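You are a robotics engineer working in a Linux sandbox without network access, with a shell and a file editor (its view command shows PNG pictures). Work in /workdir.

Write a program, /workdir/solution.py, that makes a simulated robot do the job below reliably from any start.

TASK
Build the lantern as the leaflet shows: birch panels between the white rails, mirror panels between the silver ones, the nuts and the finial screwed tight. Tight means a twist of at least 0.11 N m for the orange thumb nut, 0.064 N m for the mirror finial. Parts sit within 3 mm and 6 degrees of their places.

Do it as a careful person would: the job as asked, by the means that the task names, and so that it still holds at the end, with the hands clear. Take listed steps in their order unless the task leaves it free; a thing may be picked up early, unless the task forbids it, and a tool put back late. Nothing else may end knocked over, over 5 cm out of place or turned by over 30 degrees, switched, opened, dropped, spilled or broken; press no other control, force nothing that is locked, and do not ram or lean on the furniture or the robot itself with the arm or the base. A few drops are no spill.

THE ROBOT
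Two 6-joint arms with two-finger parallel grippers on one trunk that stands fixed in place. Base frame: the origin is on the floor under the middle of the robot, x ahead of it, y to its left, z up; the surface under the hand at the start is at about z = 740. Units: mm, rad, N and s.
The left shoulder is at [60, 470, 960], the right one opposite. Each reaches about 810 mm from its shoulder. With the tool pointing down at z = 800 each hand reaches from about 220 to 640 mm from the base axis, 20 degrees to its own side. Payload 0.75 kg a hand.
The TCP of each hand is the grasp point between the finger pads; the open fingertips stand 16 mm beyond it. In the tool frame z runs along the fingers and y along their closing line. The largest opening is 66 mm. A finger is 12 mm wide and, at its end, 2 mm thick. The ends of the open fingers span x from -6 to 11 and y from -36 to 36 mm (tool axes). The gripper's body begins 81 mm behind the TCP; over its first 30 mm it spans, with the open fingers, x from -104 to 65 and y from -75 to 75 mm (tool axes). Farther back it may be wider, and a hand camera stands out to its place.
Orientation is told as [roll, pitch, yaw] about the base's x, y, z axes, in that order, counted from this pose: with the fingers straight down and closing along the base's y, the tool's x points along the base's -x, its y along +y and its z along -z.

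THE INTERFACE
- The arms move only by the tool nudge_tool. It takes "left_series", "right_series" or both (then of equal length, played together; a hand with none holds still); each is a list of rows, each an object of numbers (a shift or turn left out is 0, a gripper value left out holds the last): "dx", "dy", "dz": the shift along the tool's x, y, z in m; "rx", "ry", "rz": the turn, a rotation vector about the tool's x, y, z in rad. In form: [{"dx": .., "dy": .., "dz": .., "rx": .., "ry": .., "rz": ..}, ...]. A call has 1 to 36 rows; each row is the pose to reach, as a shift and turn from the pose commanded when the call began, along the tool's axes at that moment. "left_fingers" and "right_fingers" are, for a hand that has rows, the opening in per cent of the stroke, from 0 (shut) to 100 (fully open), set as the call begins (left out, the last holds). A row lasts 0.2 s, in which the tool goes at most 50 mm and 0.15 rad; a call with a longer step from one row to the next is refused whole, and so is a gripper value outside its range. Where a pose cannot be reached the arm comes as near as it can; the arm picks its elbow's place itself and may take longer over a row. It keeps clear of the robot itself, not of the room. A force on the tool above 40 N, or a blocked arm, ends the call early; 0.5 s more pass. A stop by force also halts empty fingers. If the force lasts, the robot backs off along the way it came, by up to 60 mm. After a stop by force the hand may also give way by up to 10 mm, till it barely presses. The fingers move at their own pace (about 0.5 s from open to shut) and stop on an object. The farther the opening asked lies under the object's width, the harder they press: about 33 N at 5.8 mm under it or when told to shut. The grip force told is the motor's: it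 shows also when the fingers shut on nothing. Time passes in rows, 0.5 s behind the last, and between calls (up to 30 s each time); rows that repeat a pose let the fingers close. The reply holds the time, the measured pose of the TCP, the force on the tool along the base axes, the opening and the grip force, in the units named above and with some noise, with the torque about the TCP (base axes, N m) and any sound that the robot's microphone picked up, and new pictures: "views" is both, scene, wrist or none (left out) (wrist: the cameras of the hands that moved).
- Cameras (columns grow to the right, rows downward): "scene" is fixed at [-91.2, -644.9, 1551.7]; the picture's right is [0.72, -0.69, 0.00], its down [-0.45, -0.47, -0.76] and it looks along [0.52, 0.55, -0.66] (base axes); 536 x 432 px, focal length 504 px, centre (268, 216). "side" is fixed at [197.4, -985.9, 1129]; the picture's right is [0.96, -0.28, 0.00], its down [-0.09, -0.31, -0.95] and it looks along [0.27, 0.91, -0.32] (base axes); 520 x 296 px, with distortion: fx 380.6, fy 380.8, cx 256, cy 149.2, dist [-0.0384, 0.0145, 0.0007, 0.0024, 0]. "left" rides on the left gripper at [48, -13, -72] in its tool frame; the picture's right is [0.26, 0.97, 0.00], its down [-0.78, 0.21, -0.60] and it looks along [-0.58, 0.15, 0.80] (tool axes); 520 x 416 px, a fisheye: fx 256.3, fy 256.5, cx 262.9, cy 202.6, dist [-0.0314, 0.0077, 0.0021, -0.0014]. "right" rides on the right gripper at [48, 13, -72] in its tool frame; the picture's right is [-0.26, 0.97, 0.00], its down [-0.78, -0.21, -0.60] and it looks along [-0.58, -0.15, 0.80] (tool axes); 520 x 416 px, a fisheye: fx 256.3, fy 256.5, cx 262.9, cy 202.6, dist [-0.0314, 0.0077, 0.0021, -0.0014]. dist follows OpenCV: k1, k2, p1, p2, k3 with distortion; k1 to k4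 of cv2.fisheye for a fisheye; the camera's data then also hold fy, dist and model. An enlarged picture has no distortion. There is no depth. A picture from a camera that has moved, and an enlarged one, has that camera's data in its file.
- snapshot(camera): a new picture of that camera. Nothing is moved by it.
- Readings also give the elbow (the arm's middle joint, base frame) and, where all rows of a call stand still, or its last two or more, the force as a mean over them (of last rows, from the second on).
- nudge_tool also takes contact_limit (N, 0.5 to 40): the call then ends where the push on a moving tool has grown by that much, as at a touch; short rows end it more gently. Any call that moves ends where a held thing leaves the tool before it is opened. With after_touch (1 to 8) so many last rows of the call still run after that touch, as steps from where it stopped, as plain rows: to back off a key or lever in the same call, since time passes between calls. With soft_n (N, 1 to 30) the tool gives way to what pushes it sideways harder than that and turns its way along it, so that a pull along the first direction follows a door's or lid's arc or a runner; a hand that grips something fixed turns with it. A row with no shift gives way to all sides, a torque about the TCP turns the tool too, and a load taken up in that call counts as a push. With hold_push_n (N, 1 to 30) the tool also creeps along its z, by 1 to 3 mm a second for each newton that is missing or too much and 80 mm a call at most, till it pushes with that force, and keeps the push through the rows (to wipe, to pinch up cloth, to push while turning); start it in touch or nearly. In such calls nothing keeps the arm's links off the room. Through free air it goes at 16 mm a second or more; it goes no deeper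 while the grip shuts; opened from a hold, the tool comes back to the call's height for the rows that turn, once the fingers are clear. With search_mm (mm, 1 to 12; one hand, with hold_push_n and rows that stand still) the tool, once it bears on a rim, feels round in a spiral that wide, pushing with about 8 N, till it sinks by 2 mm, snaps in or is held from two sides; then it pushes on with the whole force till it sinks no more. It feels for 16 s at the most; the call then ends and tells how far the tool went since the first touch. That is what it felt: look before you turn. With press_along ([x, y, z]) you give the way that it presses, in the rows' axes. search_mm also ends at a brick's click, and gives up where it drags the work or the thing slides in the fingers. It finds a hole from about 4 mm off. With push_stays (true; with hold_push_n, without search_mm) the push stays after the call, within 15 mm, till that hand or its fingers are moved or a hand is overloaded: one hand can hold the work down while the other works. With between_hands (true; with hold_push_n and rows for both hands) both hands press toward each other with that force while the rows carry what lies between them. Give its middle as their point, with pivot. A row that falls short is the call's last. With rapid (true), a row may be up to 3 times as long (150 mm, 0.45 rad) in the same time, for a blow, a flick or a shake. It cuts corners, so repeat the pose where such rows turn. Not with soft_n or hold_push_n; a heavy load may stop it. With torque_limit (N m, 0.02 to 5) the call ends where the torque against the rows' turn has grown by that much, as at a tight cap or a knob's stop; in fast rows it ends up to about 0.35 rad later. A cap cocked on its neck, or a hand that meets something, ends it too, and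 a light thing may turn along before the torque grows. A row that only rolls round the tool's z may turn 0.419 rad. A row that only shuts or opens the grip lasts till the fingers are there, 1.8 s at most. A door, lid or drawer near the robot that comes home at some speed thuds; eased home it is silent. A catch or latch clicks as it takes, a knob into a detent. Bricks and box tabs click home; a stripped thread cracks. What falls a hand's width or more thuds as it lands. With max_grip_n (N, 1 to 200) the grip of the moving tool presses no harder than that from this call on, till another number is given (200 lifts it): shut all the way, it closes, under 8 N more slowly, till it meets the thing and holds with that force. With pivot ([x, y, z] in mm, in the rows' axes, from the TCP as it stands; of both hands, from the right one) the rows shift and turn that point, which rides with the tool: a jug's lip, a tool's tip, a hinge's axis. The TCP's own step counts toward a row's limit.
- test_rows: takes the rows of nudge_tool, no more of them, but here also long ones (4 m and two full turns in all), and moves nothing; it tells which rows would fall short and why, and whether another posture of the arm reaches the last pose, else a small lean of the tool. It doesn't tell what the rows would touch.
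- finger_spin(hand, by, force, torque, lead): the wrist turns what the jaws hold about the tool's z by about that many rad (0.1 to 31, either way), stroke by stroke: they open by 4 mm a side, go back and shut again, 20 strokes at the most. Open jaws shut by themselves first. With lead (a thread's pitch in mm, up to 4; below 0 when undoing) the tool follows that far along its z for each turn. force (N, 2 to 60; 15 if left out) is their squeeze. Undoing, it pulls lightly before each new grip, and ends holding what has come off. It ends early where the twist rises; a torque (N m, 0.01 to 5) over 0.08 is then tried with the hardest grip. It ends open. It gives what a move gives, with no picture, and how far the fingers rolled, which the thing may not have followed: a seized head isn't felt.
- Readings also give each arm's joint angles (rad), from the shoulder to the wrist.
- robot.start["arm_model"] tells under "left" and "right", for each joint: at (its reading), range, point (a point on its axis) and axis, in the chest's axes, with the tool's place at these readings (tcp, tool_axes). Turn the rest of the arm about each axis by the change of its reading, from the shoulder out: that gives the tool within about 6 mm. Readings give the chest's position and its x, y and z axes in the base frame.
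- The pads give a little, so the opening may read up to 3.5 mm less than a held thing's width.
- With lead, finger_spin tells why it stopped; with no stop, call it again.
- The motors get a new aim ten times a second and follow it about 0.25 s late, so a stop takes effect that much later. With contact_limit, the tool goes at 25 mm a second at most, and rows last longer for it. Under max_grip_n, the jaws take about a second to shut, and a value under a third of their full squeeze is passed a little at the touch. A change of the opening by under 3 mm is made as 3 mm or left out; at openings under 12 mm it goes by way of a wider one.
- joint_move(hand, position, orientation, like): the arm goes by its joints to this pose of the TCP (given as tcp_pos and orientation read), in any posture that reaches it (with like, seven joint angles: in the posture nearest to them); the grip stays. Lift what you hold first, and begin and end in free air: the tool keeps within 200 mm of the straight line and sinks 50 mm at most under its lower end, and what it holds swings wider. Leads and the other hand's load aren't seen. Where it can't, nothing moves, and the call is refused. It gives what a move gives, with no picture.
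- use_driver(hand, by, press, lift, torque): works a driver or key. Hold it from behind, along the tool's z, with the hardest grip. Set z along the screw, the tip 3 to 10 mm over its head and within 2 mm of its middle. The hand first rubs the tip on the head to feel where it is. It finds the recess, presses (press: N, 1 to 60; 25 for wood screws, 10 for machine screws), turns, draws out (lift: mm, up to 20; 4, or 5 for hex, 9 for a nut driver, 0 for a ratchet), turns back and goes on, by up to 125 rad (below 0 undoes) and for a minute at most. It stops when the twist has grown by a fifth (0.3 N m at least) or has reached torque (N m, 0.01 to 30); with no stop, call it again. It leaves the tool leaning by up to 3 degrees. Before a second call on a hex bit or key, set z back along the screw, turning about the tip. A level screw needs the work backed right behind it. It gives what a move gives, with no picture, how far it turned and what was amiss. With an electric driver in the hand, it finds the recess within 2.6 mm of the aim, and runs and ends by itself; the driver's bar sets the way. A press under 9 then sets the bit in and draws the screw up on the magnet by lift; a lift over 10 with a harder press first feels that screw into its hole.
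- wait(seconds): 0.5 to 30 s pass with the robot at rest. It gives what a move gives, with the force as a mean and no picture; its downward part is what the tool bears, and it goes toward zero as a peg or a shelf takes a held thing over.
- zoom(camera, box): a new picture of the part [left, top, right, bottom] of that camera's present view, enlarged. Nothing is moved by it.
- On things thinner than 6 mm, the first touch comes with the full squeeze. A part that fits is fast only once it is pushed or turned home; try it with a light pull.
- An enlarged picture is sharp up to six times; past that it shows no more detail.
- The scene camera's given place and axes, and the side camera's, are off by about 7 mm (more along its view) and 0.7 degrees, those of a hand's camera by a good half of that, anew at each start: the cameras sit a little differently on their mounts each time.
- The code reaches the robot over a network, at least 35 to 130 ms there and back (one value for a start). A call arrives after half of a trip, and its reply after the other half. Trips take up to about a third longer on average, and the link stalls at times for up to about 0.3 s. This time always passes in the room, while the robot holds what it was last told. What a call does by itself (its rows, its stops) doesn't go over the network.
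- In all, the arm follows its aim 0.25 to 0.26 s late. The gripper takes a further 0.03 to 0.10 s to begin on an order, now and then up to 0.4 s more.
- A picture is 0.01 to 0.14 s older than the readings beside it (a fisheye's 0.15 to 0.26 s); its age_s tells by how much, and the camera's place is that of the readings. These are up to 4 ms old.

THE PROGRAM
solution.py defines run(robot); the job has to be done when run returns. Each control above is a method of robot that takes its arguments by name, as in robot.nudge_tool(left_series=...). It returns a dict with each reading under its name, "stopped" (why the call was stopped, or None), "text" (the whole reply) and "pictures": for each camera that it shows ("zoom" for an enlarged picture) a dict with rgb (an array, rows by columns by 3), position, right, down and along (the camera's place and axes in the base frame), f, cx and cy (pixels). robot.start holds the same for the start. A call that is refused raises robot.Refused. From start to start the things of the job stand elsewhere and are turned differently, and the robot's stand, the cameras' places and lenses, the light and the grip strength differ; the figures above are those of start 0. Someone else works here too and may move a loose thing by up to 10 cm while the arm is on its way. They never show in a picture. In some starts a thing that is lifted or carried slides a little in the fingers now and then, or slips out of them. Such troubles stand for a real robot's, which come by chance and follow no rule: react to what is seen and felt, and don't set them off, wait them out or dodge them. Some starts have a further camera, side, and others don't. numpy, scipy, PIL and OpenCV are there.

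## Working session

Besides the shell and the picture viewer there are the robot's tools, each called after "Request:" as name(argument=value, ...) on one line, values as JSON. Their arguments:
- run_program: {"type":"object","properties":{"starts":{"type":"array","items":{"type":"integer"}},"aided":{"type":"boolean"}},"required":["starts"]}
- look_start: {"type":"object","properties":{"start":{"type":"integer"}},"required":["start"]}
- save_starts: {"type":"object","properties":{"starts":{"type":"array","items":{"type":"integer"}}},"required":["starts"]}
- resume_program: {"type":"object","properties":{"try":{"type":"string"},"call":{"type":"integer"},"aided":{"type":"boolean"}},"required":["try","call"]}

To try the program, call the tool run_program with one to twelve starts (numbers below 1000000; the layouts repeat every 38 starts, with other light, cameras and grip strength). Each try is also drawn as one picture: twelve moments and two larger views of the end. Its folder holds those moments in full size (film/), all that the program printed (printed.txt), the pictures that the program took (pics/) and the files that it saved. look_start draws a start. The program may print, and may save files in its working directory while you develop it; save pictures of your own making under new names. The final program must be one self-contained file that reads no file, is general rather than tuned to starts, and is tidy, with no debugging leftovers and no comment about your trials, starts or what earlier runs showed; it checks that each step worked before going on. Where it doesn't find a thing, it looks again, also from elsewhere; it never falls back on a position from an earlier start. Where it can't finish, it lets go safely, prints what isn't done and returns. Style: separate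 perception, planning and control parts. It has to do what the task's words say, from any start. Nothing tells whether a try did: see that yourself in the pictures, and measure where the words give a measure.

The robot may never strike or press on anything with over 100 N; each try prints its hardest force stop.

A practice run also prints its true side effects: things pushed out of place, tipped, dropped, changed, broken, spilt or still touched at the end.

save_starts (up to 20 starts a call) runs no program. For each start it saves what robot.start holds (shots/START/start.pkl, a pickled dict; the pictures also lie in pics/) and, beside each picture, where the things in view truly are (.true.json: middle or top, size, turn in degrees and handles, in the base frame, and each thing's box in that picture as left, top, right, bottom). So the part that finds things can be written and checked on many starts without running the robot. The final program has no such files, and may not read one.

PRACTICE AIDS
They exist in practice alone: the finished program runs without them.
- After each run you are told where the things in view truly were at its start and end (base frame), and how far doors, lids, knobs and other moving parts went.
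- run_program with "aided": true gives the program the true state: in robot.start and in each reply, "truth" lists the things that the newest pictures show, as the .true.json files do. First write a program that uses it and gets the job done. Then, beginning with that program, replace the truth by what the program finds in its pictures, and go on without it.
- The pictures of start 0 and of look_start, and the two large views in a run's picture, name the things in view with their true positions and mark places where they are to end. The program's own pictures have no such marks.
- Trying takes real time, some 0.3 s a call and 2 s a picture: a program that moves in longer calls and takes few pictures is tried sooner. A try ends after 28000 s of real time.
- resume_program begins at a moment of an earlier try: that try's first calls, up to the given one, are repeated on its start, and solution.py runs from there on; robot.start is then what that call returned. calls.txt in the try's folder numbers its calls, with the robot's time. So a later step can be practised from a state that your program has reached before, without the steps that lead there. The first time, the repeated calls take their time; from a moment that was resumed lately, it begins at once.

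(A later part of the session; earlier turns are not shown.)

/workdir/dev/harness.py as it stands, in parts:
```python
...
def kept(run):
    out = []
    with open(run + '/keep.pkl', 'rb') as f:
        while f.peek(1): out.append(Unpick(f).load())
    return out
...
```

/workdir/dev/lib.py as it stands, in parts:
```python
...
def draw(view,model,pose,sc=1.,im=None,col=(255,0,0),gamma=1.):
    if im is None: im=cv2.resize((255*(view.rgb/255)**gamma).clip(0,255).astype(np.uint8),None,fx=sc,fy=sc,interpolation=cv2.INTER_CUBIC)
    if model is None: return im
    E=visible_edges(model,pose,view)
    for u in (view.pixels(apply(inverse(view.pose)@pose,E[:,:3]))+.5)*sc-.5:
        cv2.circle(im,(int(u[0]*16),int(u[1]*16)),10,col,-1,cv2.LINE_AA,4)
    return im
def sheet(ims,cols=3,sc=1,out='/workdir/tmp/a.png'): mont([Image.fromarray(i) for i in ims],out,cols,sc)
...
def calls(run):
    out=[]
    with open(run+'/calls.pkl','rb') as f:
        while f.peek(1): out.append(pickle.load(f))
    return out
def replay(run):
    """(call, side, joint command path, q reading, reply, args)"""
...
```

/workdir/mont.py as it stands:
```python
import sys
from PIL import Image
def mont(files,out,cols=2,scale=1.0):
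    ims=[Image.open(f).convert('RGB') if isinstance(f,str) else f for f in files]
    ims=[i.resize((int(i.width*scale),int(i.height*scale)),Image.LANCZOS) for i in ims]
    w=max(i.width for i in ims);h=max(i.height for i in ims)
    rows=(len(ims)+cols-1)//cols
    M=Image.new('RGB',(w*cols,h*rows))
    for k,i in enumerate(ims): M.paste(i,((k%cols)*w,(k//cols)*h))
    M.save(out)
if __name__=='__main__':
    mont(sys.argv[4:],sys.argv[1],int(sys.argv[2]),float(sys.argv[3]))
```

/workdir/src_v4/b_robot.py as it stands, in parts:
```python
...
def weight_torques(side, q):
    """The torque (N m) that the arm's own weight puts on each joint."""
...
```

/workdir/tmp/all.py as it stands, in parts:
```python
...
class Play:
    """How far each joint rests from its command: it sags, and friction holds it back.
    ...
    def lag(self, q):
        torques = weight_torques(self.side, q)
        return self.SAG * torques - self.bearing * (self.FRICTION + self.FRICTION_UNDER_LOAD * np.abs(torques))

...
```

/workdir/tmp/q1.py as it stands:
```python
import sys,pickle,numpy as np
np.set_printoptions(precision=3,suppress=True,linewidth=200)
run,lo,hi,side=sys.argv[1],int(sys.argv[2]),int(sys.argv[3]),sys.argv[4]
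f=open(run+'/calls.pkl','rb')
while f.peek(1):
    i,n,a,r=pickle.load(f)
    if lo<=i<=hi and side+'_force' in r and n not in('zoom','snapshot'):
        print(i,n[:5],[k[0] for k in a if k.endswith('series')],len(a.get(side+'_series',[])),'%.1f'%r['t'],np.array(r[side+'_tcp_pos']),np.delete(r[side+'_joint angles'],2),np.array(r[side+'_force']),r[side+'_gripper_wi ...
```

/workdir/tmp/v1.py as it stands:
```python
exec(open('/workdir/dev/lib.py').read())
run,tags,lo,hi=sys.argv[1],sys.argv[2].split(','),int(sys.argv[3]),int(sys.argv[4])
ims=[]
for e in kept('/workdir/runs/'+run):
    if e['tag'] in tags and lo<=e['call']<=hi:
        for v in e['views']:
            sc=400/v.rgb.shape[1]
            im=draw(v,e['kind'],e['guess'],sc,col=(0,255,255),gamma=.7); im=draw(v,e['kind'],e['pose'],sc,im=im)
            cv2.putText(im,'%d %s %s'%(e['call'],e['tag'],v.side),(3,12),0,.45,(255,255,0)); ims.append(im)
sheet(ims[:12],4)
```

```bash
cd /workdir; cat > tmp/s6.py <<'E'
import glob,re,numpy as np
from collections import defaultdict
D=defaultdict(list)
for run in sorted(glob.glob('/workdir/runs/020_*')+glob.glob('/workdir/runs/019_*')):
    for l in open(run+'/log.txt'):
        if ' PECK ' in l:
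            a,b=[np.array(x.split(),float) for x in re.findall(r'\[(.*?)\]',l)]
            D[l.split('PECK ')[1].split()[0]].append((a[2],np.hypot(*a[:2])))
for k,v in D.items():
    v=np.array(v); print(k,len(v),'fails:',np.sort(v[v[:,0]>-1.5,0]).round(1) if k not in('birch','mirror','nut') else np.sort(v[:,0]).round(1)[::4], 'lateral>3:',v[v[:,1]>3].round(1).tolist())
E
python3 tmp/s6.py; grep -vE " (aim|travel|found|cand|anchor) " runs/020_start132/log.txt | awk '($1>=931 && $1<=950)||($1>=1123)' | cut -c1-250
```

```text
candle 15 fails: [] lateral>3: []
post 94 fails: [-0.3 -0.3 -0.2  0.4] lateral>3: [[-6.4, 3.1], [0.4, 3.4]]
birch 84 fails: [-10.   -8.1  -6.9  -6.2  -6.   -5.4  -5.   -4.8  -4.5  -4.   -3.5  -3.3
  -1.3   0.4   0.7   1.1   1.3   1.4   1.8   2.1   2.5] lateral>3: [[1.2, 3.3], [-6.6, 4.5], [-8.2, 3.5], [2.3, 3.8], [2.0, 3.5], [1.6, 4.5], [-3.4, 3.6]]
mirror 83 fails: [-9.6 -7.6 -6.4 -6.1 -5.3 -4.7 -4.6 -4.1 -3.8 -3.4 -3.2 -2.2 -1.7  0.3
  1.4  1.7  2.1  2.3  2.3  2.6  2.8] lateral>3: [[-6.1, 4.1], [-5.0, 3.2], [-4.7, 3.0], [-9.6, 3.1], [-5.3, 4.4], [2.6, 3.6], [2.1, 3.2], [-6.8, 3.2]]
frame 16 fails: [0.5 0.7] lateral>3: []
nut 36 fails: [-2.6 -1.4 -1.3 -1.1 -1.  -0.8 -0.6  0.1  0.9] lateral>3: []
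roof 11 fails: [] lateral>3: []
finial 11 fails: [-1.2 -0.8 -0.8 -0.8 -0.8 -0.7 -0.5  0.6  0.7] lateral>3: [[-0.7, 3.0], [-1.2, 3.3]]
 931 1243.4 placed mirror panel 0.66 101 [-0.42  1.34  0.08 -0.68 -0.03  0.58] [0.58 0.64 0.21]
 931 1243.4 CHECKPOINT mirror panel cpu 132.25 wall 4104.42
 931 1243.4 PLAN mirror panel left 4.90 40.00 True [-28.2   48.84  15.8 ] 0.00
 933 1252.1 seen mirror panel 0.88 0.64 88 [ 1.11  1.86  0.15 -0.01  0.07  0.48]
 940 1260.1 gripped 4.60 [0.41 0.39 1.37 0.8  0.22 0.1 ] 30.40
 941 1262.1 TEXT nudge_tool stopped in row 6 (left hand): the force on the tool passed its limit at 40 N (the readings are from after the stop); the commanded pose is now the measured one stopped in row 6 (left hand): the force on the tool passed its
 941 1262.1 TROUBLE the left arm was stopped: stopped in row 6 (left hand): the force on the tool passed its limit at 40 N (the readings are from after the stop); the commanded pose is now the measured one
 945 1266.6 CHECKPOINT mirror panel cpu 134.72 wall 4146.64
 948 1273.5 watch [np.float64(2.7), np.float64(2.5), np.float64(2.4), np.float64(2.4), np.float64(2.3), np.float64(2.3), np.float64(2.2), np.float64(2.2)] -inf
1123 1609.6 placed nut 0.84 96 [-2.14 -0.07 -0.03 -0.69 -0.76 -0.  ] [0.58 0.29 0.51]
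1123 1609.6 CHECKPOINT nut cpu 143.15 wall 6594.76
1123 1609.6 PLAN nut right 5.31 45.00 True [ 56.4   32.56 119.1 ] 60.00
1126 1618.4 seen nut 0.92 0.90 62 [1.12 1.03 1.19 0.05 0.06 7.17]
1133 1627.1 gripped 19.10 [ 0.04 -0.66  4.41  0.23 -1.4  -0.45] 30.00
1136 1638.5 watch [np.float64(2.2), np.float64(2.0), np.float64(1.9), np.float64(1.9), np.float64(1.8), np.float64(1.7), np.float64(1.7), np.float64(1.7)] -inf
1140 1641.5 held nut 0.84 55 [-2.1  -0.62  3.08] [ 0.62 -1.53  0.  ] [0.88 0.59 0.6 ]
1150 1652.5 PECK nut (0, 0) [ 0.96  0.06 -0.27] [-0.02  0.43  1.54]
1152 1656.8 PULL 0.38
1153 1659.5 TEXT nudge_tool None heard: thud
1153 1659.5 back [-0.95  0.45 -7.88]
1154 1662.7 TEXT nudge_tool stopped in row 11 (right hand): the held thing left the tool; the commanded pose is now the measured one stopped in row 11 (right hand): the held thing left the tool; the commanded pose is now the measured one
1154 1662.7 TROUBLE the right arm was stopped: stopped in row 11 (right hand): the held thing left the tool; the commanded pose is now the measured one
1161 1668.7 placed nut 0.45 107 [-0.38 -1.06  6.85  1.83 -0.39  0.  ] [0.43 0.24 0.19]
1161 1668.7 TROUBLE the nut has come off its thread
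1174 1685.9 missing {}
1174 1685.9 CHECKPOINT nut cpu 156.64 wall 7031.54
1174 1685.9 PLAN nut left 3.15 30.00 True [ 56.4   32.56 119.1 ] 100.00
1175 1700.1 TROUBLE no free way for the left arm
1175 1700.1 Traceback (most recent call last):
  File "solution.py", line 2796, in run
    try: main(robot)
         ~~~~^^^^^^^
  File "solution.py", line 2834, in main
    if b is None: return real_run(robot)
                         ~~~~~~~~^^^^^^^
  File "solution.py", line 2724, in run
    builder.build()
    ~~~~~~~~~~~~~^^
  File "solution.py", line 2678, in build
    self.persist(lambda: self.advance(seat), self.TRIES, seat)
    ~~~~~~~~~~~~^^^^^^^^^^^^^^^^^^^^^^^^^^^^^^^^^^^^^^^^^^^^^^
  File "solution.py", line 2638, in persist
    self.recover(trouble, seat)
    ~~~~~~~~~~~~^^^^^^^^^^^^^^^
  File "solution.py", line 2653, in recover
    arm.back_out()
    ~~~~~~~~~~~~^^
  File "solution.py", line 2058, in back_out
    self.drive.relax()
    ~~~~~~~~~~~~~~~~^^
  File "solution.py", line 1924, in relax
    return self.send([self.goal])
           ~~~~~~~~~^^^^^^^^^^^^^
  File "solution.py", line 1883, in send
    return self._command(commands, **options)
           ~~~~~~~~~~~~~^^^^^^^^^^^^^^^^^^^^^
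  File "solution.py", line 1894, in _command
    reply, aims = self._nudge(twists, **options), aims[len(twists):]
                  ~~~~~~~~~~~^^^^^^^^^^^^^^^^^^^
  File "solution.py", line 1873, in _nudge
    reply = self.link.call("nudge_tool", **{self.side + "_series": rows}, **options)
  File "solution.py", line 1772, in call
    reply = getattr(self.robot, name)(**arguments)
  File "solution.py", line 2774, in f
    if Dev.troubles > Dev.most_troubles or Dev.t > Dev.most_time or time.time() - Dev.t0 > Dev.most_wall or os.path.exists('/workdir/tmp/abort'): raise Abort()
                                                                                                                                                  ^^^^^^^^^^^^^
<run_path>.Abort
1175 1700.1 END cpu 162.38 wall 7071.86 rss 350
```

```bash
cd /workdir; cat src/h_world.py; sed -n 1,60p src/m_start.py; ls runs/020_start132/cp*
```

```text
# ======================================================================
# Planning: what stands where, and free ways through it
# ======================================================================

class Trouble(Exception):
    """A step didn't work."""


class Hopeless(Exception):
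    """The job can't be finished."""


class Blocked(Trouble):
    """An arm has no free way."""


class Lost(Trouble):
    """A part isn't where it was thought to be."""

    def __init__(self, thing, text):
        super().__init__(text)
        self.thing = thing


class Thing:
    """Something on the table. It is `placed` once it is a part of the lantern."""

    def __init__(self, kind, pose, placed=False):
        self.kind, self.pose, self.placed = kind, pose, placed

    @property
    def skin(self):
        return apply(self.pose, self.kind.skin)

    @property
    def solids(self):
        return self.kind.solids.at(self.pose)


Load = namedtuple("Load", "thing in_hand grasp")
Hand = namedtuple("Hand", "side q opening load")


class World:
    """The things on the table, and how much room they and the other arm leave a hand."""

    LEAFLET_FOOT, LEAFLET_LEAN = 205., 0.3
    ARM_RADIUS = 40.
    CLUTTER, OVER_ALL = 14., 146.
    MAT = (-150., 150.), (-430., 300.)

    def __init__(self, calibration):
        self.calibration = calibration
        self.things = [Thing(BASE, np.eye(4), placed=True)]
        self.slots = []

    def from_robot(self, points):
        """Points given from the middle of the base along the robot's axes: ahead, aside and up."""
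        return np.asarray(points, float) @ self.calibration.root[:3, :3].T

    def loose(self, kind):
        return [thing for thing in self.things if thing.kind is kind and not thing.placed]

    def placed(self, kind=None):
        return [thing for thing in self.things if thing.placed and kind in (None, thing.kind)]

    def lift(self, thing):
        """Takes a part off the table. A stand that it leaves behind is where the part was last seen."""
        self.things.remove(thing)
        for stand in self.loose(STANDS.get(thing.kind)):
            if upright(thing.pose) and gap(stand.pose, thing.pose)[0] < 5:
                stand.pose = levelled(thing.pose, 0.)

    def vacant(self, place):
        """Whether no other part is in the way of one at a place."""
        others = [thing for thing in self.things if thing.kind in KIT]
        middle = apply(place.pose, place.kind.skin * [1, 0.5, 1])
        return Solids.join([thing.solids for thing in others]).distance(middle).min() > 2

    def solids(self, without=()):
        return Solids.join([thing.solids for thing in self.things if thing not in without])

    def arm_points(self, hand):
        """Points on a hand and what it holds, and points along the middle of its arm."""
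        tool = self.calibration.tool(hand.side, hand.q)
        joints = apply(self.calibration.root, chain(hand.side, hand.q)[1])
        skin = [apply(tool, hand_skin(hand.side, hand.opening))]
        if hand.load:
            skin.append(apply(tool @ hand.load.in_hand, hand.load.thing.kind.skin))
        return np.vstack(skin), np.vstack([np.linspace(joints[1], joints[2], 8), np.linspace(joints[2], joints[3], 10)])

    def parts(self, without=()):
        """The solids of all things but the stands."""
        return self.solids([*without, *(thing for thing in self.things if thing.kind in STANDS.values())])

    def room(self, side, others=(), without=()):
        return Room(self, side, others, without)


class Room:
    """Tells for one hand how far it, and what it holds, would be from everything else."""

    FAR = 30.
    PALM_MARGIN, OTHER_ARM_MARGIN = 5., 20.

    def __init__(self, world, side, others, without):
        self.world, self.side, self.calibration = world, side, world.calibration
        self.points = np.vstack([thing.skin for thing in world.things if thing not in without]
                                + [apply(self.calibration.root, BODY_SKIN)])
        self.others = [world.arm_points(hand) for hand in others]
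        self.ahead = self.calibration.root[:3, 0]

    def readings(self, tool):
        """The joints' readings for a pose of the tool; None unless they are well within range."""
        q = self.calibration.readings(self.side, tool)
        return q if q is not None and (q > JOINT_LOW).all() and (q < JOINT_HIGH).all() else None

    def _distance(self, solids, points):
        low, high = solids.points.min(0) - self.FAR, solids.points.max(0) + self.FAR
        points = points[((points > low) & (points < high)).all(1)]
        return solids.distance(points).min() if len(points) else self.FAR

    def clearance(self, tool, opening, load=None, low=False):
        """The least gap round the hand at a pose. If `low`, the fingers may come down to the mat."""
        palm, front = PALM[self.side].grown(self.PALM_MARGIN).at(tool), fingers(opening).at(tool)
        if load:
            front = Solids.join([front, load.thing.kind.solids.at(tool @ load.in_hand)])
        solids = Solids.join([palm, front])
        behind = solids.points @ self.ahead - World.LEAFLET_LEAN * solids.points[:, 2]
        gaps = [self.FAR, palm.points[:, 2].min() - World.CLUTTER, World.LEAFLET_FOOT - behind.max(),
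                self._distance(solids, self.points)]
        if not low:
            gaps.append(front.points[:, 2].min() - World.CLUTTER)
        return min(gaps + self._gaps_to_others(solids))

    def _gaps_to_others(self, solids):
        return [gap_ for skin, links in self.others for gap_ in
                (solids.distance(links).min() - World.ARM_RADIUS - self.OTHER_ARM_MARGIN,
                 self._distance(solids.grown(self.OTHER_ARM_MARGIN / 2), skin))]

    def elbow_room(self, tool):
        """The gap to the other arm with the hand at a pose."""
        return min([self.FAR] + self._gaps_to_others(hand_solids(self.side, STROKE).at(tool)))

    def climb(self, q, opening, load, by=None):
        """Postures straight up from one, by so much or till the hand and its load are over all, within reach."""
        tool = self.calibration.tool(self.side, q)
        lowest = self.world.arm_points(Hand(self.side, q, opening, load))[0][:, 2].min()
        path = [q]
        for rise in np.arange(15, (by or World.OVER_ALL - lowest) + 15, 15):
            higher = self.readings(shift(z=rise) @ tool)
            if higher is None or np.abs(higher - path[-1]).max() > 0.2 or self.elbow_room(shift(z=rise) @ tool) < 0:
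                break
            path.append(higher)
        return path

    def route(self, start, end, opening, load=None):
        """A free way between two postures, with a wide margin if there is one; or None."""
        return self._route(start, end, opening, load, 18.) or self._route(start, end, opening, load, 9.)

    def _route(self, start, end, opening, load, margin):
        """Straight up, across in joint space, and straight down.

        The middle is lifted at the shoulder where it has to be.
        """
        def gap_at(q):
            return self.clearance(self.calibration.tool(self.side, q), opening, load)

        def free(a, b):
            size, done = np.abs(b - a) @ LEVERS, 0.
            gap_a, gap_b = (gap_at(q) if any(q is end for end in ends) else margin + 2 for q in (a, b))
            while done < size:
                room = gap_at(a + (b - a) * done / size)
                if room < min(margin, gap_a - 2 + 0.1 * done, gap_b - 2 + 0.1 * (size - done)):
                    return False
                done += max(12., 1.3 * room)
            return True

        def exits(q):
            path = self.climb(q, opening, load)
            least = min(margin, gap_at(q)) - 2
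            path = path[:1] + list(itertools.takewhile(lambda higher: gap_at(higher) > least, path[1:]))
            return [path, path[:1]] if len(path) > 1 else [path]

        ends = [start, end]
        if np.abs(end - start) @ LEVERS < 150 and free(start, end):
            return [end]
        lifts = (0., 0.04, 0.12, 0.25, 0.4, 0.6)
        for up, down in itertools.product(exits(start), exits(end)):
            ends = [up[-1], down[-1]]
            for extra in sorted(itertools.product(lifts, lifts), key=sum):
                a, b = (q - [0, lift, 0, 0, 0, 0] if lift else q for q, lift in zip(ends, extra))
                if free(a, b) and free(ends[0], a) and free(b, ends[1]):
                    return up[1:] + [a, b] + down[::-1]
        return None


def camera_aimed(side, target, distance, orientation):
    """The tool's pose at which the camera has a target well clear of the fingers."""
    ray = np.array([-0.29, -0.12 * SIGN[side], 0.95])
    return shift(*target) @ orientation @ shift(*-(camera_mount(side)[:3, 3] + distance * ray))


def bearing_from(room, target):
    """The azimuth in which a hand's shoulder has a place."""
    return heading(np.asarray(target) - room.calibration.shoulder(room.side))


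def look_posture(room, target, distance, swing=0., tilt=0., roll=0.):
    """A free posture for looking at a place, as near as may be to the one wished for; or None."""
    changes = itertools.product((0, 25, -25, 50, -50), (0, 8, -8, 16, 24, 32, 40, 50), (0, 40, 90))
    for aside, lower, back in sorted(changes, key=lambda c: abs(c[0]) / 2 + abs(c[1]) + c[2] / 4):
        orientation = lean(bearing_from(room, target) + swing + aside * DEG, tilt + lower * DEG, roll)
        tool = camera_aimed(room.side, target, distance + back, orientation)
        q = room.readings(tool)
        if q is not None and room.clearance(tool, STROKE) > 20:
            return q
    return None


def watch_postures(room, points, blockers, across):
    """Free postures whose camera sees the points across another line of sight, with their merits, the best first."""
    target, options = points.mean(0), []
    for swing, tilt, distance in itertools.product(range(-60, 61, 20), (15, 30, 42, 52), (190, 230, 290)):
        tool = camera_aimed(room.side, target, distance, lean(bearing_from(room, target) + swing * DEG, tilt * DEG))
        q = room.readings(tool)
        if q is not None:
            options.append((watch_merit(tool @ camera_mount(room.side), points, blockers, across) - abs(swing) / 200,
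                            tool, q))
    options.sort(key=lambda option: -option[0])
    return list(itertools.islice(((merit, q) for merit, tool, q in options if room.clearance(tool, STROKE) > 18), 8))


def watch_merit(camera, points, blockers, across):
    ray = points.mean(0) - camera[:3, 3]
    distance = np.linalg.norm(ray)
    return 4 * (~blockers.hide(camera[:3, 3], points)).mean() - 1.5 * (ray @ across / distance) ** 2 - distance / 200


# ======================================================================
# The job: getting one's bearings
# ======================================================================

MAT_LEVEL = 750.
# Swing, tilt and roll of the tool (degrees) and the camera's distance for the views of the base.
CALIBRATION_VIEWS = ((0, 15, 0, 250), (0, 15, 70, 230), (-10, 25, 130, 230), (35, 30, -20, 240),
                     (0, 15, -70, 230), (-35, 30, 20, 240), (0, 42, 0, 250))


class Bench:
    """Both arms, and what is known about the table."""

    def __init__(self, robot):
        self.link = Link(robot)
        self.world = World(Calibration(shift(450, 0, MAT_LEVEL)))
        self.arms = {side: Arm(self.link, side, self.world) for side in SIDES}
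        self.arms["left"].other, self.arms["right"].other = self.arms["right"], self.arms["left"]

    @property
    def calibration(self):
        return self.world.calibration

    @staticmethod
    def high_posture(side, swing, reach, tilt):
        """A posture high over the table, swung from straight ahead toward the other arm."""
        azimuth = SIGN[side] * swing * DEG
        place = SHOULDER[side] + [reach * np.cos(azimuth), reach * np.sin(azimuth), 50]
        return backward(side, shift(*place) @ lean(azimuth, tilt * DEG))

    def parking(self, arm):
        return self.high_posture(arm.side, 25, 330, 5)

    def park(self, arm):
        arm.travel(self.parking(arm))

    def go(self, arm, q, then=(), **options):
        """Takes an arm to a posture. The other gives way if it bars that, or the tool's poses after it."""
        room = arm.room()
        if any(room.elbow_room(tool) < 15 for tool in (self.calibration.tool(arm.side, q), *then)):
            self.park(arm.other)
        try:
            arm.travel(q, **options)
        except Blocked:
            self.park(arm.other)
            arm.travel(q, **options)

    def wake(self):
        for arm in self.arms.values():
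            arm.drive.restart(self.parking(arm))

    def spot_base(self, arm):
        """Looks for the base from high up. Returns the view, and the base's pose in it."""
        for swing, reach, tilt in ((52, 520, 20), (35, 500, 15), (70, 540, 25), (50, 400, 10), (52, 600, 35)):
            arm.drive.follow([self.high_posture(arm.side, swing, reach, tilt)], opening=STROKE, rest=2)
            view = arm.wide_view()
            view.cov = np.zeros((6, 6))
            base = find_base(view, 0.)
runs/020_start132/cp0000.pkl
runs/020_start132/cp0071.pkl
runs/020_start132/cp0101.pkl
runs/020_start132/cp0133.pkl
runs/020_start132/cp0174.pkl
runs/020_start132/cp0205.pkl
runs/020_start132/cp0229.pkl
runs/020_start132/cp0260.pkl
runs/020_start132/cp0287.pkl
runs/020_start132/cp0321.pkl
runs/020_start132/cp0414.pkl
runs/020_start132/cp0419.pkl
runs/020_start132/cp0509.pkl
runs/020_start132/cp0514.pkl
runs/020_start132/cp0610.pkl
runs/020_start132/cp0702.pkl
runs/020_start132/cp0770.pkl
runs/020_start132/cp0812.pkl
runs/020_start132/cp0843.pkl
runs/020_start132/cp0870.pkl
runs/020_start132/cp0897.pkl
runs/020_start132/cp0931.pkl
runs/020_start132/cp0945.pkl
runs/020_start132/cp0968.pkl
runs/020_start132/cp1012.pkl
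runs/020_start132/cp1123.pkl
runs/020_start132/cp1174.pkl
```

```bash
cd /workdir; python3 tmp/q1.py runs/020_start132 1126 1156 right; grep -E "^11(4|5)" runs/020_start132/log.txt | grep aim; python3 tmp/q1.py runs/020_start132 938 945 left
```

```text
1127 nudge ['r'] 1 1619.8 [ 441.1 -333.6  815.4] [ 0.466  0.922  1.143 -0.26   1.855  2.817] [1.9 1.3 1.4] 38.9
1128 nudge ['r'] 7 1621.9 [ 440.9 -334.9  775.5] [ 0.496  0.972  1.19  -0.319  1.733  2.763] [-6.7 -4.1  3.7] 38.9
1129 nudge ['r'] 1 1622.8 [ 445.6 -332.1  777.1] [ 0.496  0.974  1.169 -0.319  1.735  2.763] [ 0.4 -0.3 -4.1] 38.9
1130 nudge ['r'] 1 1623.6 [ 447.5 -330.8  782.7] [ 0.496  0.962  1.169 -0.319  1.737  2.763] [ 7.8  4.8 -5.5] 38.9
1131 nudge ['r'] 1 1624.5 [ 445.6 -332.2  782.1] [ 0.496  0.96   1.178 -0.319  1.737  2.763] [2.4 0.8 0.1] 38.9
1132 nudge ['r'] 3 1625.8 [ 440.7 -335.   770.2] [ 0.496  0.99   1.18  -0.319  1.735  2.763] [-4.9 -2.5  5.6] 38.9
1133 nudge ['r'] 1 1627.1 [ 440.1 -335.3  770.1] [ 0.496  0.993  1.176 -0.321  1.742  2.761] [-6.6 -4.4  5.7] 19.1
1134 nudge ['r'] 8 1629.4 [ 441.6 -333.7  818.9] [ 0.496  0.89   1.192 -0.325  1.813  2.735] [ 8.9  5.2 -4.2] 19.1
1135 nudge ['r'] 26 1635.7 [530.2 -51.  929.6] [0.635 0.895 0.637 0.307 1.325 0.087] [-11.7  -8.9  -2.5] 19.1
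1136 nudge ['r'] 11 1638.5 [539.6  41.5 914.2] [ 0.686  1.068  0.482  0.562  1.042 -0.913] [1.1 0.1 2.2] 19.1
1137 nudge ['l'] 0 1640.4 [539.6  41.5 913.6] [ 0.686  1.07   0.483  0.562  1.042 -0.913] [-0.3  0.   1.9] 19.1
1138 nudge ['r'] 2 1641.5 [539.5  41.3 912.3] [ 0.686  1.072  0.483  0.562  1.042 -0.913] [-1.5 -2.8  1.7] 19.1
1141 nudge ['r'] 5 1644.2 [539.1  46.2 907.2] [ 0.698  1.117  0.403  0.524  1.072 -0.883] [6.3 5.4 1.1] 19.1
1142 nudge ['r'] 1 1645.0 [539.5  45.7 891.2] [ 0.698  1.148  0.386  0.52   1.073 -0.885] [-9.6 -8.5  0.3] 19.1
1143 nudge ['r'] 1 1645.9 [540.7  47.  899.8] [ 0.698  1.161  0.337  0.515  1.096 -0.873] [ 8.8  6.1 -2.4] 19.1
1144 nudge ['r'] 1 1646.8 [537.5  43.3 893. ] [ 0.696  1.152  0.363  0.515  1.108 -0.869] [12.1  9.5 -2.3] 19.1
1145 nudge ['r'] 1 1647.7 [540.7  44.5 890.9] [ 0.695  1.19   0.3    0.51   1.122 -0.862] [-5.6 -4.8  0.2] 19.1
1146 nudge ['r'] 1 1648.5 [540.7  45.7 897.3] [ 0.695  1.203  0.257  0.506  1.143 -0.857] [ 5.   4.3 -2.1] 19.1
1147 nudge ['r'] 1 1649.5 [540.5  45.8 898.1] [ 0.695  1.201  0.257  0.508  1.145 -0.866] [0.3 0.3 1.1] 19.1
1148 nudge ['r'] 1 1650.3 [540.1  45.8 896. ] [ 0.695  1.203  0.258  0.51   1.143 -0.873] [1.4 1.1 1. ] 19.1
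1149 nudge ['r'] 1 1651.2 [539.5  45.4 893.6] [ 0.696  1.199  0.272  0.508  1.14  -0.874] [ 0.6  0.6 -3.2] 19.1
1150 nudge ['r'] 3 1652.5 [540.   46.2 889.8] [ 0.695  1.208  0.272  0.517  1.131 -0.878] [-5.5 -3.6  9.1] 19.1
1151 nudge ['r'] 12 1655.7 [538.4  49.9 892.3] [ 0.937  1.018  0.661 -0.541  0.848  0.754] [-5.  -8.1  6.7] 19.1
1152 nudge ['r'] 2 1656.8 [538.5  50.9 892.8] [ 0.935  1.026  0.642 -0.525  0.859  0.737] [-0.4 -1.2 -2.3] 19.1
1153 nudge ['r'] 9 1659.5 [537.7  42.  883.7] [ 0.688  1.093  0.531  0.586  0.998 -0.958] [-12.4  -9.4   0.7] 33.0
1154 nudge ['r'] 11 1662.7 [530.9  48.6 885.1] [ 0.93   0.963  0.791 -0.52   0.752  0.726] [7.  9.9 2.1] 0.0
1155 nudge ['r'] 1 1663.8 [524.9  54.  885.3] [ 0.941  0.962  0.792 -0.515  0.75   0.724] [5.5 7.9 1.3] 33.9
1156 nudge ['r'] 1 1664.7 [528.7  50.6 885. ] [ 0.934  0.962  0.792 -0.511  0.75   0.724] [ 0.3 -0.3 -0.8] 34.1
1141 1644.2 aim right [-0.77  0.   -1.03] 20.20
1142 1645.0 aim right [-0.15 -0.    0.4 ] -1.29
1143 1645.9 aim right [-0.47  0.    1.33] 3.46
1144 1646.8 aim right [ 0.29  0.   -3.47] 16.40
1145 1647.7 aim right [ 1.4  -0.    0.11] -0.58
1146 1648.5 aim right [0.5  0.   0.23] 5.16
1147 1649.5 aim right [ 0.41  0.   -0.  ] 7.14
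1148 1650.3 aim right [0.17 0.   0.12] 4.44
938 nudge ['l'] 1 1257.7 [656.4 179.  854.9] [ 0.279  1.103  0.592  0.684  1.162 -1.417] [ 0.5 -0.3 -0.9] 22.9
939 nudge ['l'] 3 1259.0 [655.2 179.8 843.6] [ 0.278  1.126  0.578  0.682  1.171 -1.414] [-15.3   5.3   0.2] 22.9
940 nudge ['l'] 1 1260.1 [654.9 179.3 843.6] [ 0.279  1.126  0.578  0.682  1.171 -1.412] [1.8 0.1 3.7] 4.6
941 nudge ['l'] 6 1262.1 [649.1 179.  845.5] [ 0.283  1.124  0.564  0.66   1.21  -1.408] [ 4.6 -1.3  0.1] 4.2
942 nudge ['r'] 0 1263.0 [649.  179.  845.5] [ 0.283  1.124  0.564  0.661  1.21  -1.412] [ 3.1 -0.6  0.4] 4.2
943 nudge ['r'] 0 1263.9 [649.  179.  845.5] [ 0.283  1.124  0.564  0.661  1.21  -1.412] [ 6.1 -1.4  0.8] 4.0
944 nudge ['l'] 1 1264.7 [649.  178.9 845.4] [ 0.283  1.124  0.565  0.661  1.21  -1.414] [ 5.6 -1.2  0.1] 4.0
945 nudge ['l'] 6 1266.6 [648.8 178.3 886.5] [ 0.286  1.115  0.443  0.628  1.321 -1.306] [ 0.9 -0.2 -3.7] 4.0
```

```bash
cd /workdir; cat > tmp/s7.py <<'E'
exec(open('/workdir/dev/lib.py').read())
import re
rows=[]; takes=[]
for run in sorted(glob.glob('/workdir/runs/020_*')+glob.glob('/workdir/runs/019_*')):
    C={n:r for n,name,a,r in calls(run)}
    side=None; first=True; naim=0; q0=None
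    for l in open(run+'/log.txt'):
        w=l.split()
        if len(w)<3: continue
        if w[2]=='PLAN': side='left' if ' left ' in l else 'right'; first=True; naim=0
        if w[2]=='aim':
            if naim==0 and int(w[0]) in C and side+'_joint angles' in C[int(w[0])]: q0=np.delete(C[int(w[0])][side+'_joint angles'],2)
            naim+=1
        if w[2]=='gripped':
            t=np.array(re.findall(r'\[(.*?)\]',l)[0].split(),float); q=np.delete(C[int(w[0])][side+'_joint angles'],2)
            takes.append((q[2],q[1],np.linalg.norm(t[:3]),naim)); naim=0
        if w[2]=='PECK':
            a,b=[np.array(x.split(),float) for x in re.findall(r'\[(.*?)\]',l)]
            q=np.delete(C[int(w[0])][side+'_joint angles'],2)
            if first: rows.append((w[3],run[-12:],w[0],side,q0[2],q[2],q[1],naim,a[2],np.hypot(*a[:2])))
            first=False; naim=0
R=np.array([r[4:] for r in rows]); K=np.array([r[0] for r in rows])
ok=np.where((K=='nut')|(K=='finial'),R[:,4]<0.3,R[:,4]<-1.5)
for lo,hi in((0,.5),(.5,.6),(.6,.7),(.7,.8),(.8,.95),(.95,1.2),(1.2,3)):
    m=(R[:,0]>=lo)&(R[:,0]<hi); T=np.array(takes); n=(T[:,0]>=lo)&(T[:,0]<hi)
    print(lo,hi,m.sum(),'ok %.2f aims %.1f lateral %.1f'%(ok[m].mean(),R[m,3].mean(),R[m,5].mean()),Counter(K[m]).most_common(4),'| takes',n.sum(),'err %.1f max %.1f'%(T[n,2].mean(),T[n,2].max()) if n.any() else '')
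for r in rows:
    if r[0] in('nut','finial') and r[4]<.85: print(*r[:4],np.array(r[4:]))
E
OMP_NUM_THREADS=1 python3 tmp/s7.py 2>&1 | sed 's/np.str_//g'
```

```text
0 0.5 6 ok 0.83 aims 5.8 lateral 1.6 [(('nut'), 4), (('birch'), 2)] | takes 1 err 3.3 max 3.3
0.5 0.6 17 ok 0.82 aims 5.3 lateral 1.1 [(('nut'), 12), (('finial'), 2), (('birch'), 2), (('candle'), 1)] | takes 11 err 1.8 max 4.1
0.6 0.7 17 ok 0.82 aims 4.7 lateral 1.2 [(('nut'), 9), (('birch'), 4), (('finial'), 2), (('candle'), 1)] | takes 8 err 1.5 max 3.0
0.7 0.8 28 ok 0.86 aims 5.7 lateral 1.5 [(('birch'), 9), (('post'), 7), (('nut'), 5), (('mirror'), 5)] | takes 10 err 2.4 max 9.1
0.8 0.95 64 ok 0.91 aims 5.6 lateral 1.3 [(('post'), 31), (('mirror'), 10), (('birch'), 8), (('finial'), 5)] | takes 21 err 1.7 max 3.3
0.95 1.2 87 ok 0.92 aims 5.2 lateral 1.2 [(('post'), 34), (('mirror'), 16), (('birch'), 12), (('frame'), 8)] | takes 56 err 1.6 max 4.5
1.2 3 50 ok 0.90 aims 6.0 lateral 1.6 [(('post'), 18), (('mirror'), 16), (('birch'), 10), (('candle'), 3)] | takes 236 err 1.3 max 6.1
nut 019_start117 604 left [0.67 0.67 0.93 6.   0.64 0.64]
nut 019_start117 755 right [ 0.59  0.58  1.    3.   -1.37  0.39]
nut 019_start119 570 right [0.57 0.54 1.05 4.   1.07 0.56]
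nut 019_start119 700 left [ 0.63  0.62  0.95  4.   -0.59  0.31]
nut 019_start119 775 right [0.71 0.72 0.91 8.   0.87 0.49]
finial 019_start119 910 left [ 0.56  0.22  1.13  8.   -0.72  3.05]
nut 019_start120 601 right [0.54 0.5  1.07 2.   0.72 0.59]
nut 019_start120 676 right [ 0.56  0.53  1.03  8.   -1.06  1.61]
nut 019_start120 767 right [ 0.48  0.51  1.    8.   -2.55  2.64]
nut 019_start121 500 left [ 0.56  0.56  1.    2.   -0.95  1.41]
nut 019_start121 655 right [ 0.48  0.48  1.02  2.   -1.07  0.06]
finial 019_start121 778 left [ 0.65  0.55  0.91  8.   -1.21  3.29]
nut 019_start125 522 left [ 0.72  0.72  0.93  3.   -1.24  0.29]
nut 019_start125 617 left [ 0.69  0.67  0.91  2.   -1.37  0.79]
nut 019_start125 684 right [ 0.69  0.68  0.93  3.   -1.6   0.38]
nut 019_start128 701 right [0.55 0.55 0.98 2.   0.07 0.53]
nut 019_start128 773 right [ 0.57  0.58  0.99  4.   -1.06  0.41]
nut 019_start128 856 right [ 0.75  0.78  0.85  8.   -1.01  1.61]
nut 020_start115 747 right [ 0.57  0.62  0.93  8.   -0.1   1.36]
nut 020_start115 810 right [ 0.61  0.62  0.95  2.   -0.64  0.82]
finial 020_start115 971 right [ 0.52  0.54  0.91  6.   -0.76  0.42]
nut 020_start119 584 right [0.47 0.43 1.1  8.   1.63 0.96]
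nut 020_start119 768 left [ 0.66  0.69  0.91  5.   -0.39  0.95]
nut 020_start119 859 right [0.69 0.76 0.89 8.   1.42 1.85]
finial 020_start119 981 left [ 0.64  0.64  0.93  1.   -1.58  0.3 ]
nut 020_start122 553 right [ 0.57  0.58  0.96  8.   -0.56  0.4 ]
nut 020_start122 633 right [ 0.6   0.59  0.96  4.   -1.    0.9 ]
nut 020_start128 825 right [ 0.66  0.65  0.94  1.   -1.1   0.15]
nut 020_start128 902 right [ 0.5   0.48  1.04  5.   -0.78  0.54]
nut 020_start128 979 right [ 0.73  0.73  0.87  4.   -1.32  0.37]
finial 020_start128 1072 right [0.83 0.82 0.77 3.   0.68 0.61]
nut 020_start132 1043 right [0.64 0.6  1.02 8.   0.31 1.32]
nut 020_start132 1150 right [ 0.4   0.27  1.21  8.   -0.27  0.96]
nut 020_start383 587 left [ 0.7   0.7   0.94  1.   -1.13  0.99]
nut 020_start769 832 right [ 0.58  0.56  1.    8.   -0.76  0.31]
```

```bash
cd /workdir; cat > tmp/s8.py <<'E'
exec(open('/workdir/dev/lib.py').read())
np.set_printoptions(precision=0,suppress=True,linewidth=170)
for run,lo,hi,side in(('020_start132',1133,1154,'right'),('019_start119',895,912,'left'),('020_start132',334,349,'left')):
    print(run)
    for n,s,Q,q,r,a in replay('/workdir/runs/'+run):
        if s==side and lo<=n<=hi:
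            P=Play(s); print(n,len(Q),'cmd',Q[-1]*1e3,'q-cmd-sag',(q-Q[-1]-P.lag(q))*1e3,'fric',(P.FRICTION+P.FRICTION_UNDER_LOAD*np.abs(weight_torques(s,q)))[1]*1e3//1)
E
OMP_NUM_THREADS=1 python3 tmp/s8.py; sed -n 1,111p src/b_robot.py | grep -n -A32 "^def backward"
```

```text
020_start132
1133 1 cmd [ 495.  976. 1173. -321. 1740. 2763.] q-cmd-sag [ 0. -5. -2. -2.  6. -2.] fric 15.0
1134 8 cmd [ 496.  839. 1198. -327. 1816. 2736.] q-cmd-sag [  0.  29. -11.   1.   1.  -1.] fric 15.0
1135 26 cmd [ 636.  870.  631.  311. 1321.   84.] q-cmd-sag [-1. -0. -2. -3.  2.  4.] fric 17.0
1136 11 cmd [ 689. 1066.  448.  564. 1050. -906.] q-cmd-sag [ -3. -24.  26.   0. -10.  -7.] fric 18.0
1138 2 cmd [ 689. 1066.  448.  564. 1050. -906.] q-cmd-sag [ -4. -22.  27.   1. -10.  -7.] fric 18.0
1141 5 cmd [ 699. 1074.  414.  530. 1057. -890.] q-cmd-sag [ -1.  15. -20.  -4.  13.   7.] fric 18.0
1142 1 cmd [ 695. 1123.  378.  526. 1069. -883.] q-cmd-sag [ 2. -3. -1. -3.  2. -2.] fric 18.0
1143 1 cmd [ 698. 1087.  378.  522. 1071. -885.] q-cmd-sag [ -0.  46. -49.  -5.  23.  12.] fric 18.0
1144 1 cmd [ 695. 1079.  391.  517. 1094. -873.] q-cmd-sag [  0.  46. -36.  -0.  12.   4.] fric 18.0
1145 1 cmd [ 696. 1155.  314.  517. 1106. -869.] q-cmd-sag [ -1.   8. -22.  -5.  14.   7.] fric 18.0
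1146 1 cmd [ 698. 1130.  292.  512. 1120. -862.] q-cmd-sag [ -3.  45. -43.  -4.  21.   5.] fric 18.0
1147 1 cmd [ 698. 1175.  248.  508. 1141. -857.] q-cmd-sag [-4. -1.  0.  2.  1. -9.] fric 18.0
1148 1 cmd [ 699. 1173.  249.  510. 1143. -866.] q-cmd-sag [-4.  2.  2.  2. -1. -7.] fric 18.0
1149 1 cmd [ 695. 1151.  250.  512. 1141. -873.] q-cmd-sag [ 1. 21. 14. -2. -3. -2.] fric 18.0
1150 3 cmd [ 696. 1203.  264.  510. 1138. -874.] q-cmd-sag [ -1. -23.  -0.   9.  -9.  -4.] fric 18.0
1151 12 cmd [ 940. 1015.  647. -541.  866.  758.] q-cmd-sag [ -4. -23.   6.  -2. -20.  -3.] fric 18.0
1152 2 cmd [ 936.  967.  653. -543.  846.  754.] q-cmd-sag [ -1.  32. -19.  16.  11. -18.] fric 18.0
1153 9 cmd [ 686. 1065.  529.  591.  992. -958.] q-cmd-sag [ 1.  1. -6. -3.  4.  1.] fric 18.0
1154 11 cmd [ 944.  968.  725. -576.  817.  803.] q-cmd-sag [-13. -32.  58.  55. -67. -77.] fric 18.0
019_start119
895 8 cmd [1031.  602. 1611. -864.  423. 1227.] q-cmd-sag [ -4.  19. -11.  11.  -0. -11.] fric 15.0
896 11 cmd [ 901.  918.  565. -598. 1337. 1117.] q-cmd-sag [ -0.   1. -27.   7.   6.  -8.] fric 17.0
898 2 cmd [ 901.  918.  565. -598. 1337. 1117.] q-cmd-sag [ -0.   1. -27.   7.   6.  -8.] fric 17.0
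901 4 cmd [ 895.  889.  596. -570. 1317. 1116.] q-cmd-sag [  1.  38. -48.  10.  23. -20.] fric 17.0
902 1 cmd [ 894.  926.  605. -560. 1341. 1097.] q-cmd-sag [  2.  -6. -21.  -1.   4.   4.] fric 17.0
903 1 cmd [ 896.  920.  545. -561. 1345. 1100.] q-cmd-sag [  3.   5. -21.  -0.  12.  -1.] fric 17.0
904 1 cmd [ 894.  952.  554. -561. 1357. 1100.] q-cmd-sag [  5.   1. -37.   4.  12.  -7.] fric 17.0
905 1 cmd [ 891.  925.  517. -557. 1369. 1093.] q-cmd-sag [  4.  36. -69.   5.  34. -20.] fric 17.0
906 1 cmd [ 898.  988.  528. -552. 1403. 1073.] q-cmd-sag [ -2. -18. -39.  -4.  10.  -7.] fric 17.0
907 1 cmd [ 899.  997.  436. -556. 1413. 1066.] q-cmd-sag [  0.   6. -50.   3.  30. -16.] fric 17.0
908 1 cmd [ 896. 1003.  386. -553. 1443. 1050.] q-cmd-sag [  3.  15. -73.   2.  37. -27.] fric 17.0
909 1 cmd [ 894. 1058.  391. -550. 1481. 1023.] q-cmd-sag [  6.  -2. -72.  -4.  18. -18.] fric 17.0
910 2 cmd [ 900. 1082.  319. -554. 1499. 1005.] q-cmd-sag [   0.   26. -103.   -0.   44.  -28.] fric 18.0
911 12 cmd [ 679.  640. 1177.  225.  668. -330.] q-cmd-sag [  4. -23.  -2. -11.  -1.  -2.] fric 16.0
912 2 cmd [ 683.  594. 1174.  214.  667. -332.] q-cmd-sag [ 1. 22. -2. -7.  5.  6.] fric 16.0
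020_start132
334 13 cmd [  545.   965.   519.   943.  1052. -1243.] q-cmd-sag [  0.  15. -30. -10.  13.  12.] fric 18.0
336 10 cmd [  545.  1062.   705.  1082.   919. -1492.] q-cmd-sag [ -1. -15. -12.  -5.   2.   5.] fric 18.0
339 4 cmd [  531.  1161.   507.  1007.   977. -1391.] q-cmd-sag [  3. -26.  22.   4.  -8.  -9.] fric 18.0
340 1 cmd [  531.  1175.   481.  1010.   969. -1400.] q-cmd-sag [  0.   0. -33. -12.  16.  21.] fric 18.0
341 1 cmd [  534.  1146.   503.   998.   985. -1379.] q-cmd-sag [ -2.  17. -10.  -5.  -2.  -0.] fric 18.0
342 1 cmd [  537.  1162.   466.   993.   983. -1379.] q-cmd-sag [ -3.   4. -32. -14.  13.  25.] fric 18.0
343 1 cmd [  538.  1195.   472.   979.   996. -1354.] q-cmd-sag [ -2.  -1. -45. -14.  12.  19.] fric 18.0
344 1 cmd [  536.  1194.   403.   965.  1008. -1335.] q-cmd-sag [ -1.  10. -51. -20.  20.  35.] fric 18.0
345 1 cmd [  538.  1233.   353.   946.  1028. -1300.] q-cmd-sag [ -3. -31.  34.   5. -10. -18.] fric 18.0
346 1 cmd [  540.  1203.   386.   951.  1018. -1318.] q-cmd-sag [ -2.  -3.  25.   1.  -6. -10.] fric 18.0
347 1 cmd [  541.  1200.   372.   952.  1013. -1328.] q-cmd-sag [-3. -2. 35.  6. -7. -9.] fric 18.0
348 2 cmd [  538.  1227.   407.   958.  1006. -1337.] q-cmd-sag [ -3. -33.  23.  20.  -9. -18.] fric 18.0
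349 5 cmd [  531.  1124.   519.  1015.   969. -1401.] q-cmd-sag [  2.  19. -10. -13.   7.   8.] fric 18.0
48:def backward(side, tool):
49-    """The joint angles for a pose of the tool, elbow up; None out of reach."""
50-    wrist = tool[:3, 3] - HAND * tool[:3, 2] - SHOULDER[side]
51-    upper, kink = np.hypot(ELBOW_OFFSET, LINK), np.arctan2(ELBOW_OFFSET, LINK)
52-    cosine = (wrist @ wrist - upper ** 2 - LINK ** 2) / (2 * upper * LINK)
53-    if abs(cosine) > 1:
54-        return None
55-    bend, waist = np.arccos(cosine), heading(wrist)
56-    shoulder = (np.arctan2(np.hypot(*wrist[:2]), wrist[2]) - kink
57-                - np.arctan2(LINK * np.sin(bend), upper + LINK * cosine))
58-    rest = (turn_z(waist) @ turn_y(shoulder + bend + kink)).T @ tool
59-    sign = SIGN[side]
60-    return np.array([sign * waist, shoulder, bend + kink, sign * heading(rest[:2, 2]),
61-                     np.arccos(np.clip(rest[2, 2], -1, 1)), sign * np.arctan2(rest[2, 1], -rest[2, 0])])
62-
63-
64-def weight_torques(side, q):
65-    """The torque (N m) that the arm's own weight puts on each joint."""
66-    axes, points, tool = chain(side, q)
67-    elbow, wrist = points[2], points[3]
68-    masses = np.array([0, 0.8, 0.35, 0.4, 0.15, 0.55])
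69-    centres = np.array([points[0], (points[0] + elbow) / 2, elbow + (wrist - elbow) / 3,
70-                        elbow + (wrist - elbow) * 5 / 6, apply(tool, [0, 0, -147]), apply(tool, [-10, 0, -95])])
71-    beyond = np.cumsum(masses[::-1])[::-1, None]
72-    moments = np.cumsum((masses[:, None] * centres)[::-1], axis=0)[::-1] - beyond * points
73-    return 9.81e-3 * (moments[:, 0] * axes[:, 1] - moments[:, 1] * axes[:, 0])
74-
75-
76-def camera_mount(side):
77-    """Where a hand's camera is meant to sit in the tool's axes."""
78-    sign = SIGN[side]
79-    mount = shift(48.5, 13 * sign, -72)
80-    mount[:3, :3] = [[-.2549 * sign, -.776, -.5771], [.967, -.2038 * sign, -.153 * sign], [0, -.597, .8022]]
```

```bash
cd /workdir; awk '$1>=1150' runs/020_start132/log.txt | grep -E "found|cand|travel|stroke" | cut -c1-200 | head; OMP_NUM_THREADS=1 python3 tmp/v1.py 020_start132 held,placed,seen 1124 1170; cp tmp/a.png tmp/b.png; cat > tmp/v3.py <<'E'
exec(open('/workdir/dev/lib.py').read())
run,lo,hi=sys.argv[1],int(sys.argv[2]),int(sys.argv[3]); ims=[]
for e in kept('/workdir/runs/'+run):
    if e['tag']=='stock' and lo<=e['call']<=hi:
        for v in e['views'][-4:]:
            im=draw(v,None,None,.8,gamma=.8); cv2.putText(im,'%d %s'%(e['call'],v.side),(3,12),0,.45,(255,255,0)); ims.append(im)
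sheet(ims[:8],4)
E
OMP_NUM_THREADS=1 python3 tmp/v3.py 020_start132 1160 1180
```

```text
1158 1667.8 travel right 1 14.82 False
1166 1676.7 travel right 3 6.05 True
1167 1679.8 travel left 3 10.31 True
1169 1682.0 travel left 3 7.22 True
1171 1683.9 travel left 3 11.04 True
1173 1685.9 travel left 3 11.61 True
1174 1685.9 cand nut 1.18 0.49 0.63 0.48 201 [102.  24.  13.] 30.66 False
1174 1685.9 cand nut 0.97 0.25 0.57 0.48 206 [143.  51.  11.] 90.00 True
1174 1685.9 found nut 0.12 [102.66  22.06   0.  ] 1.00 1 19.46
1175 1700.1 travel right 1 11.63 True
```

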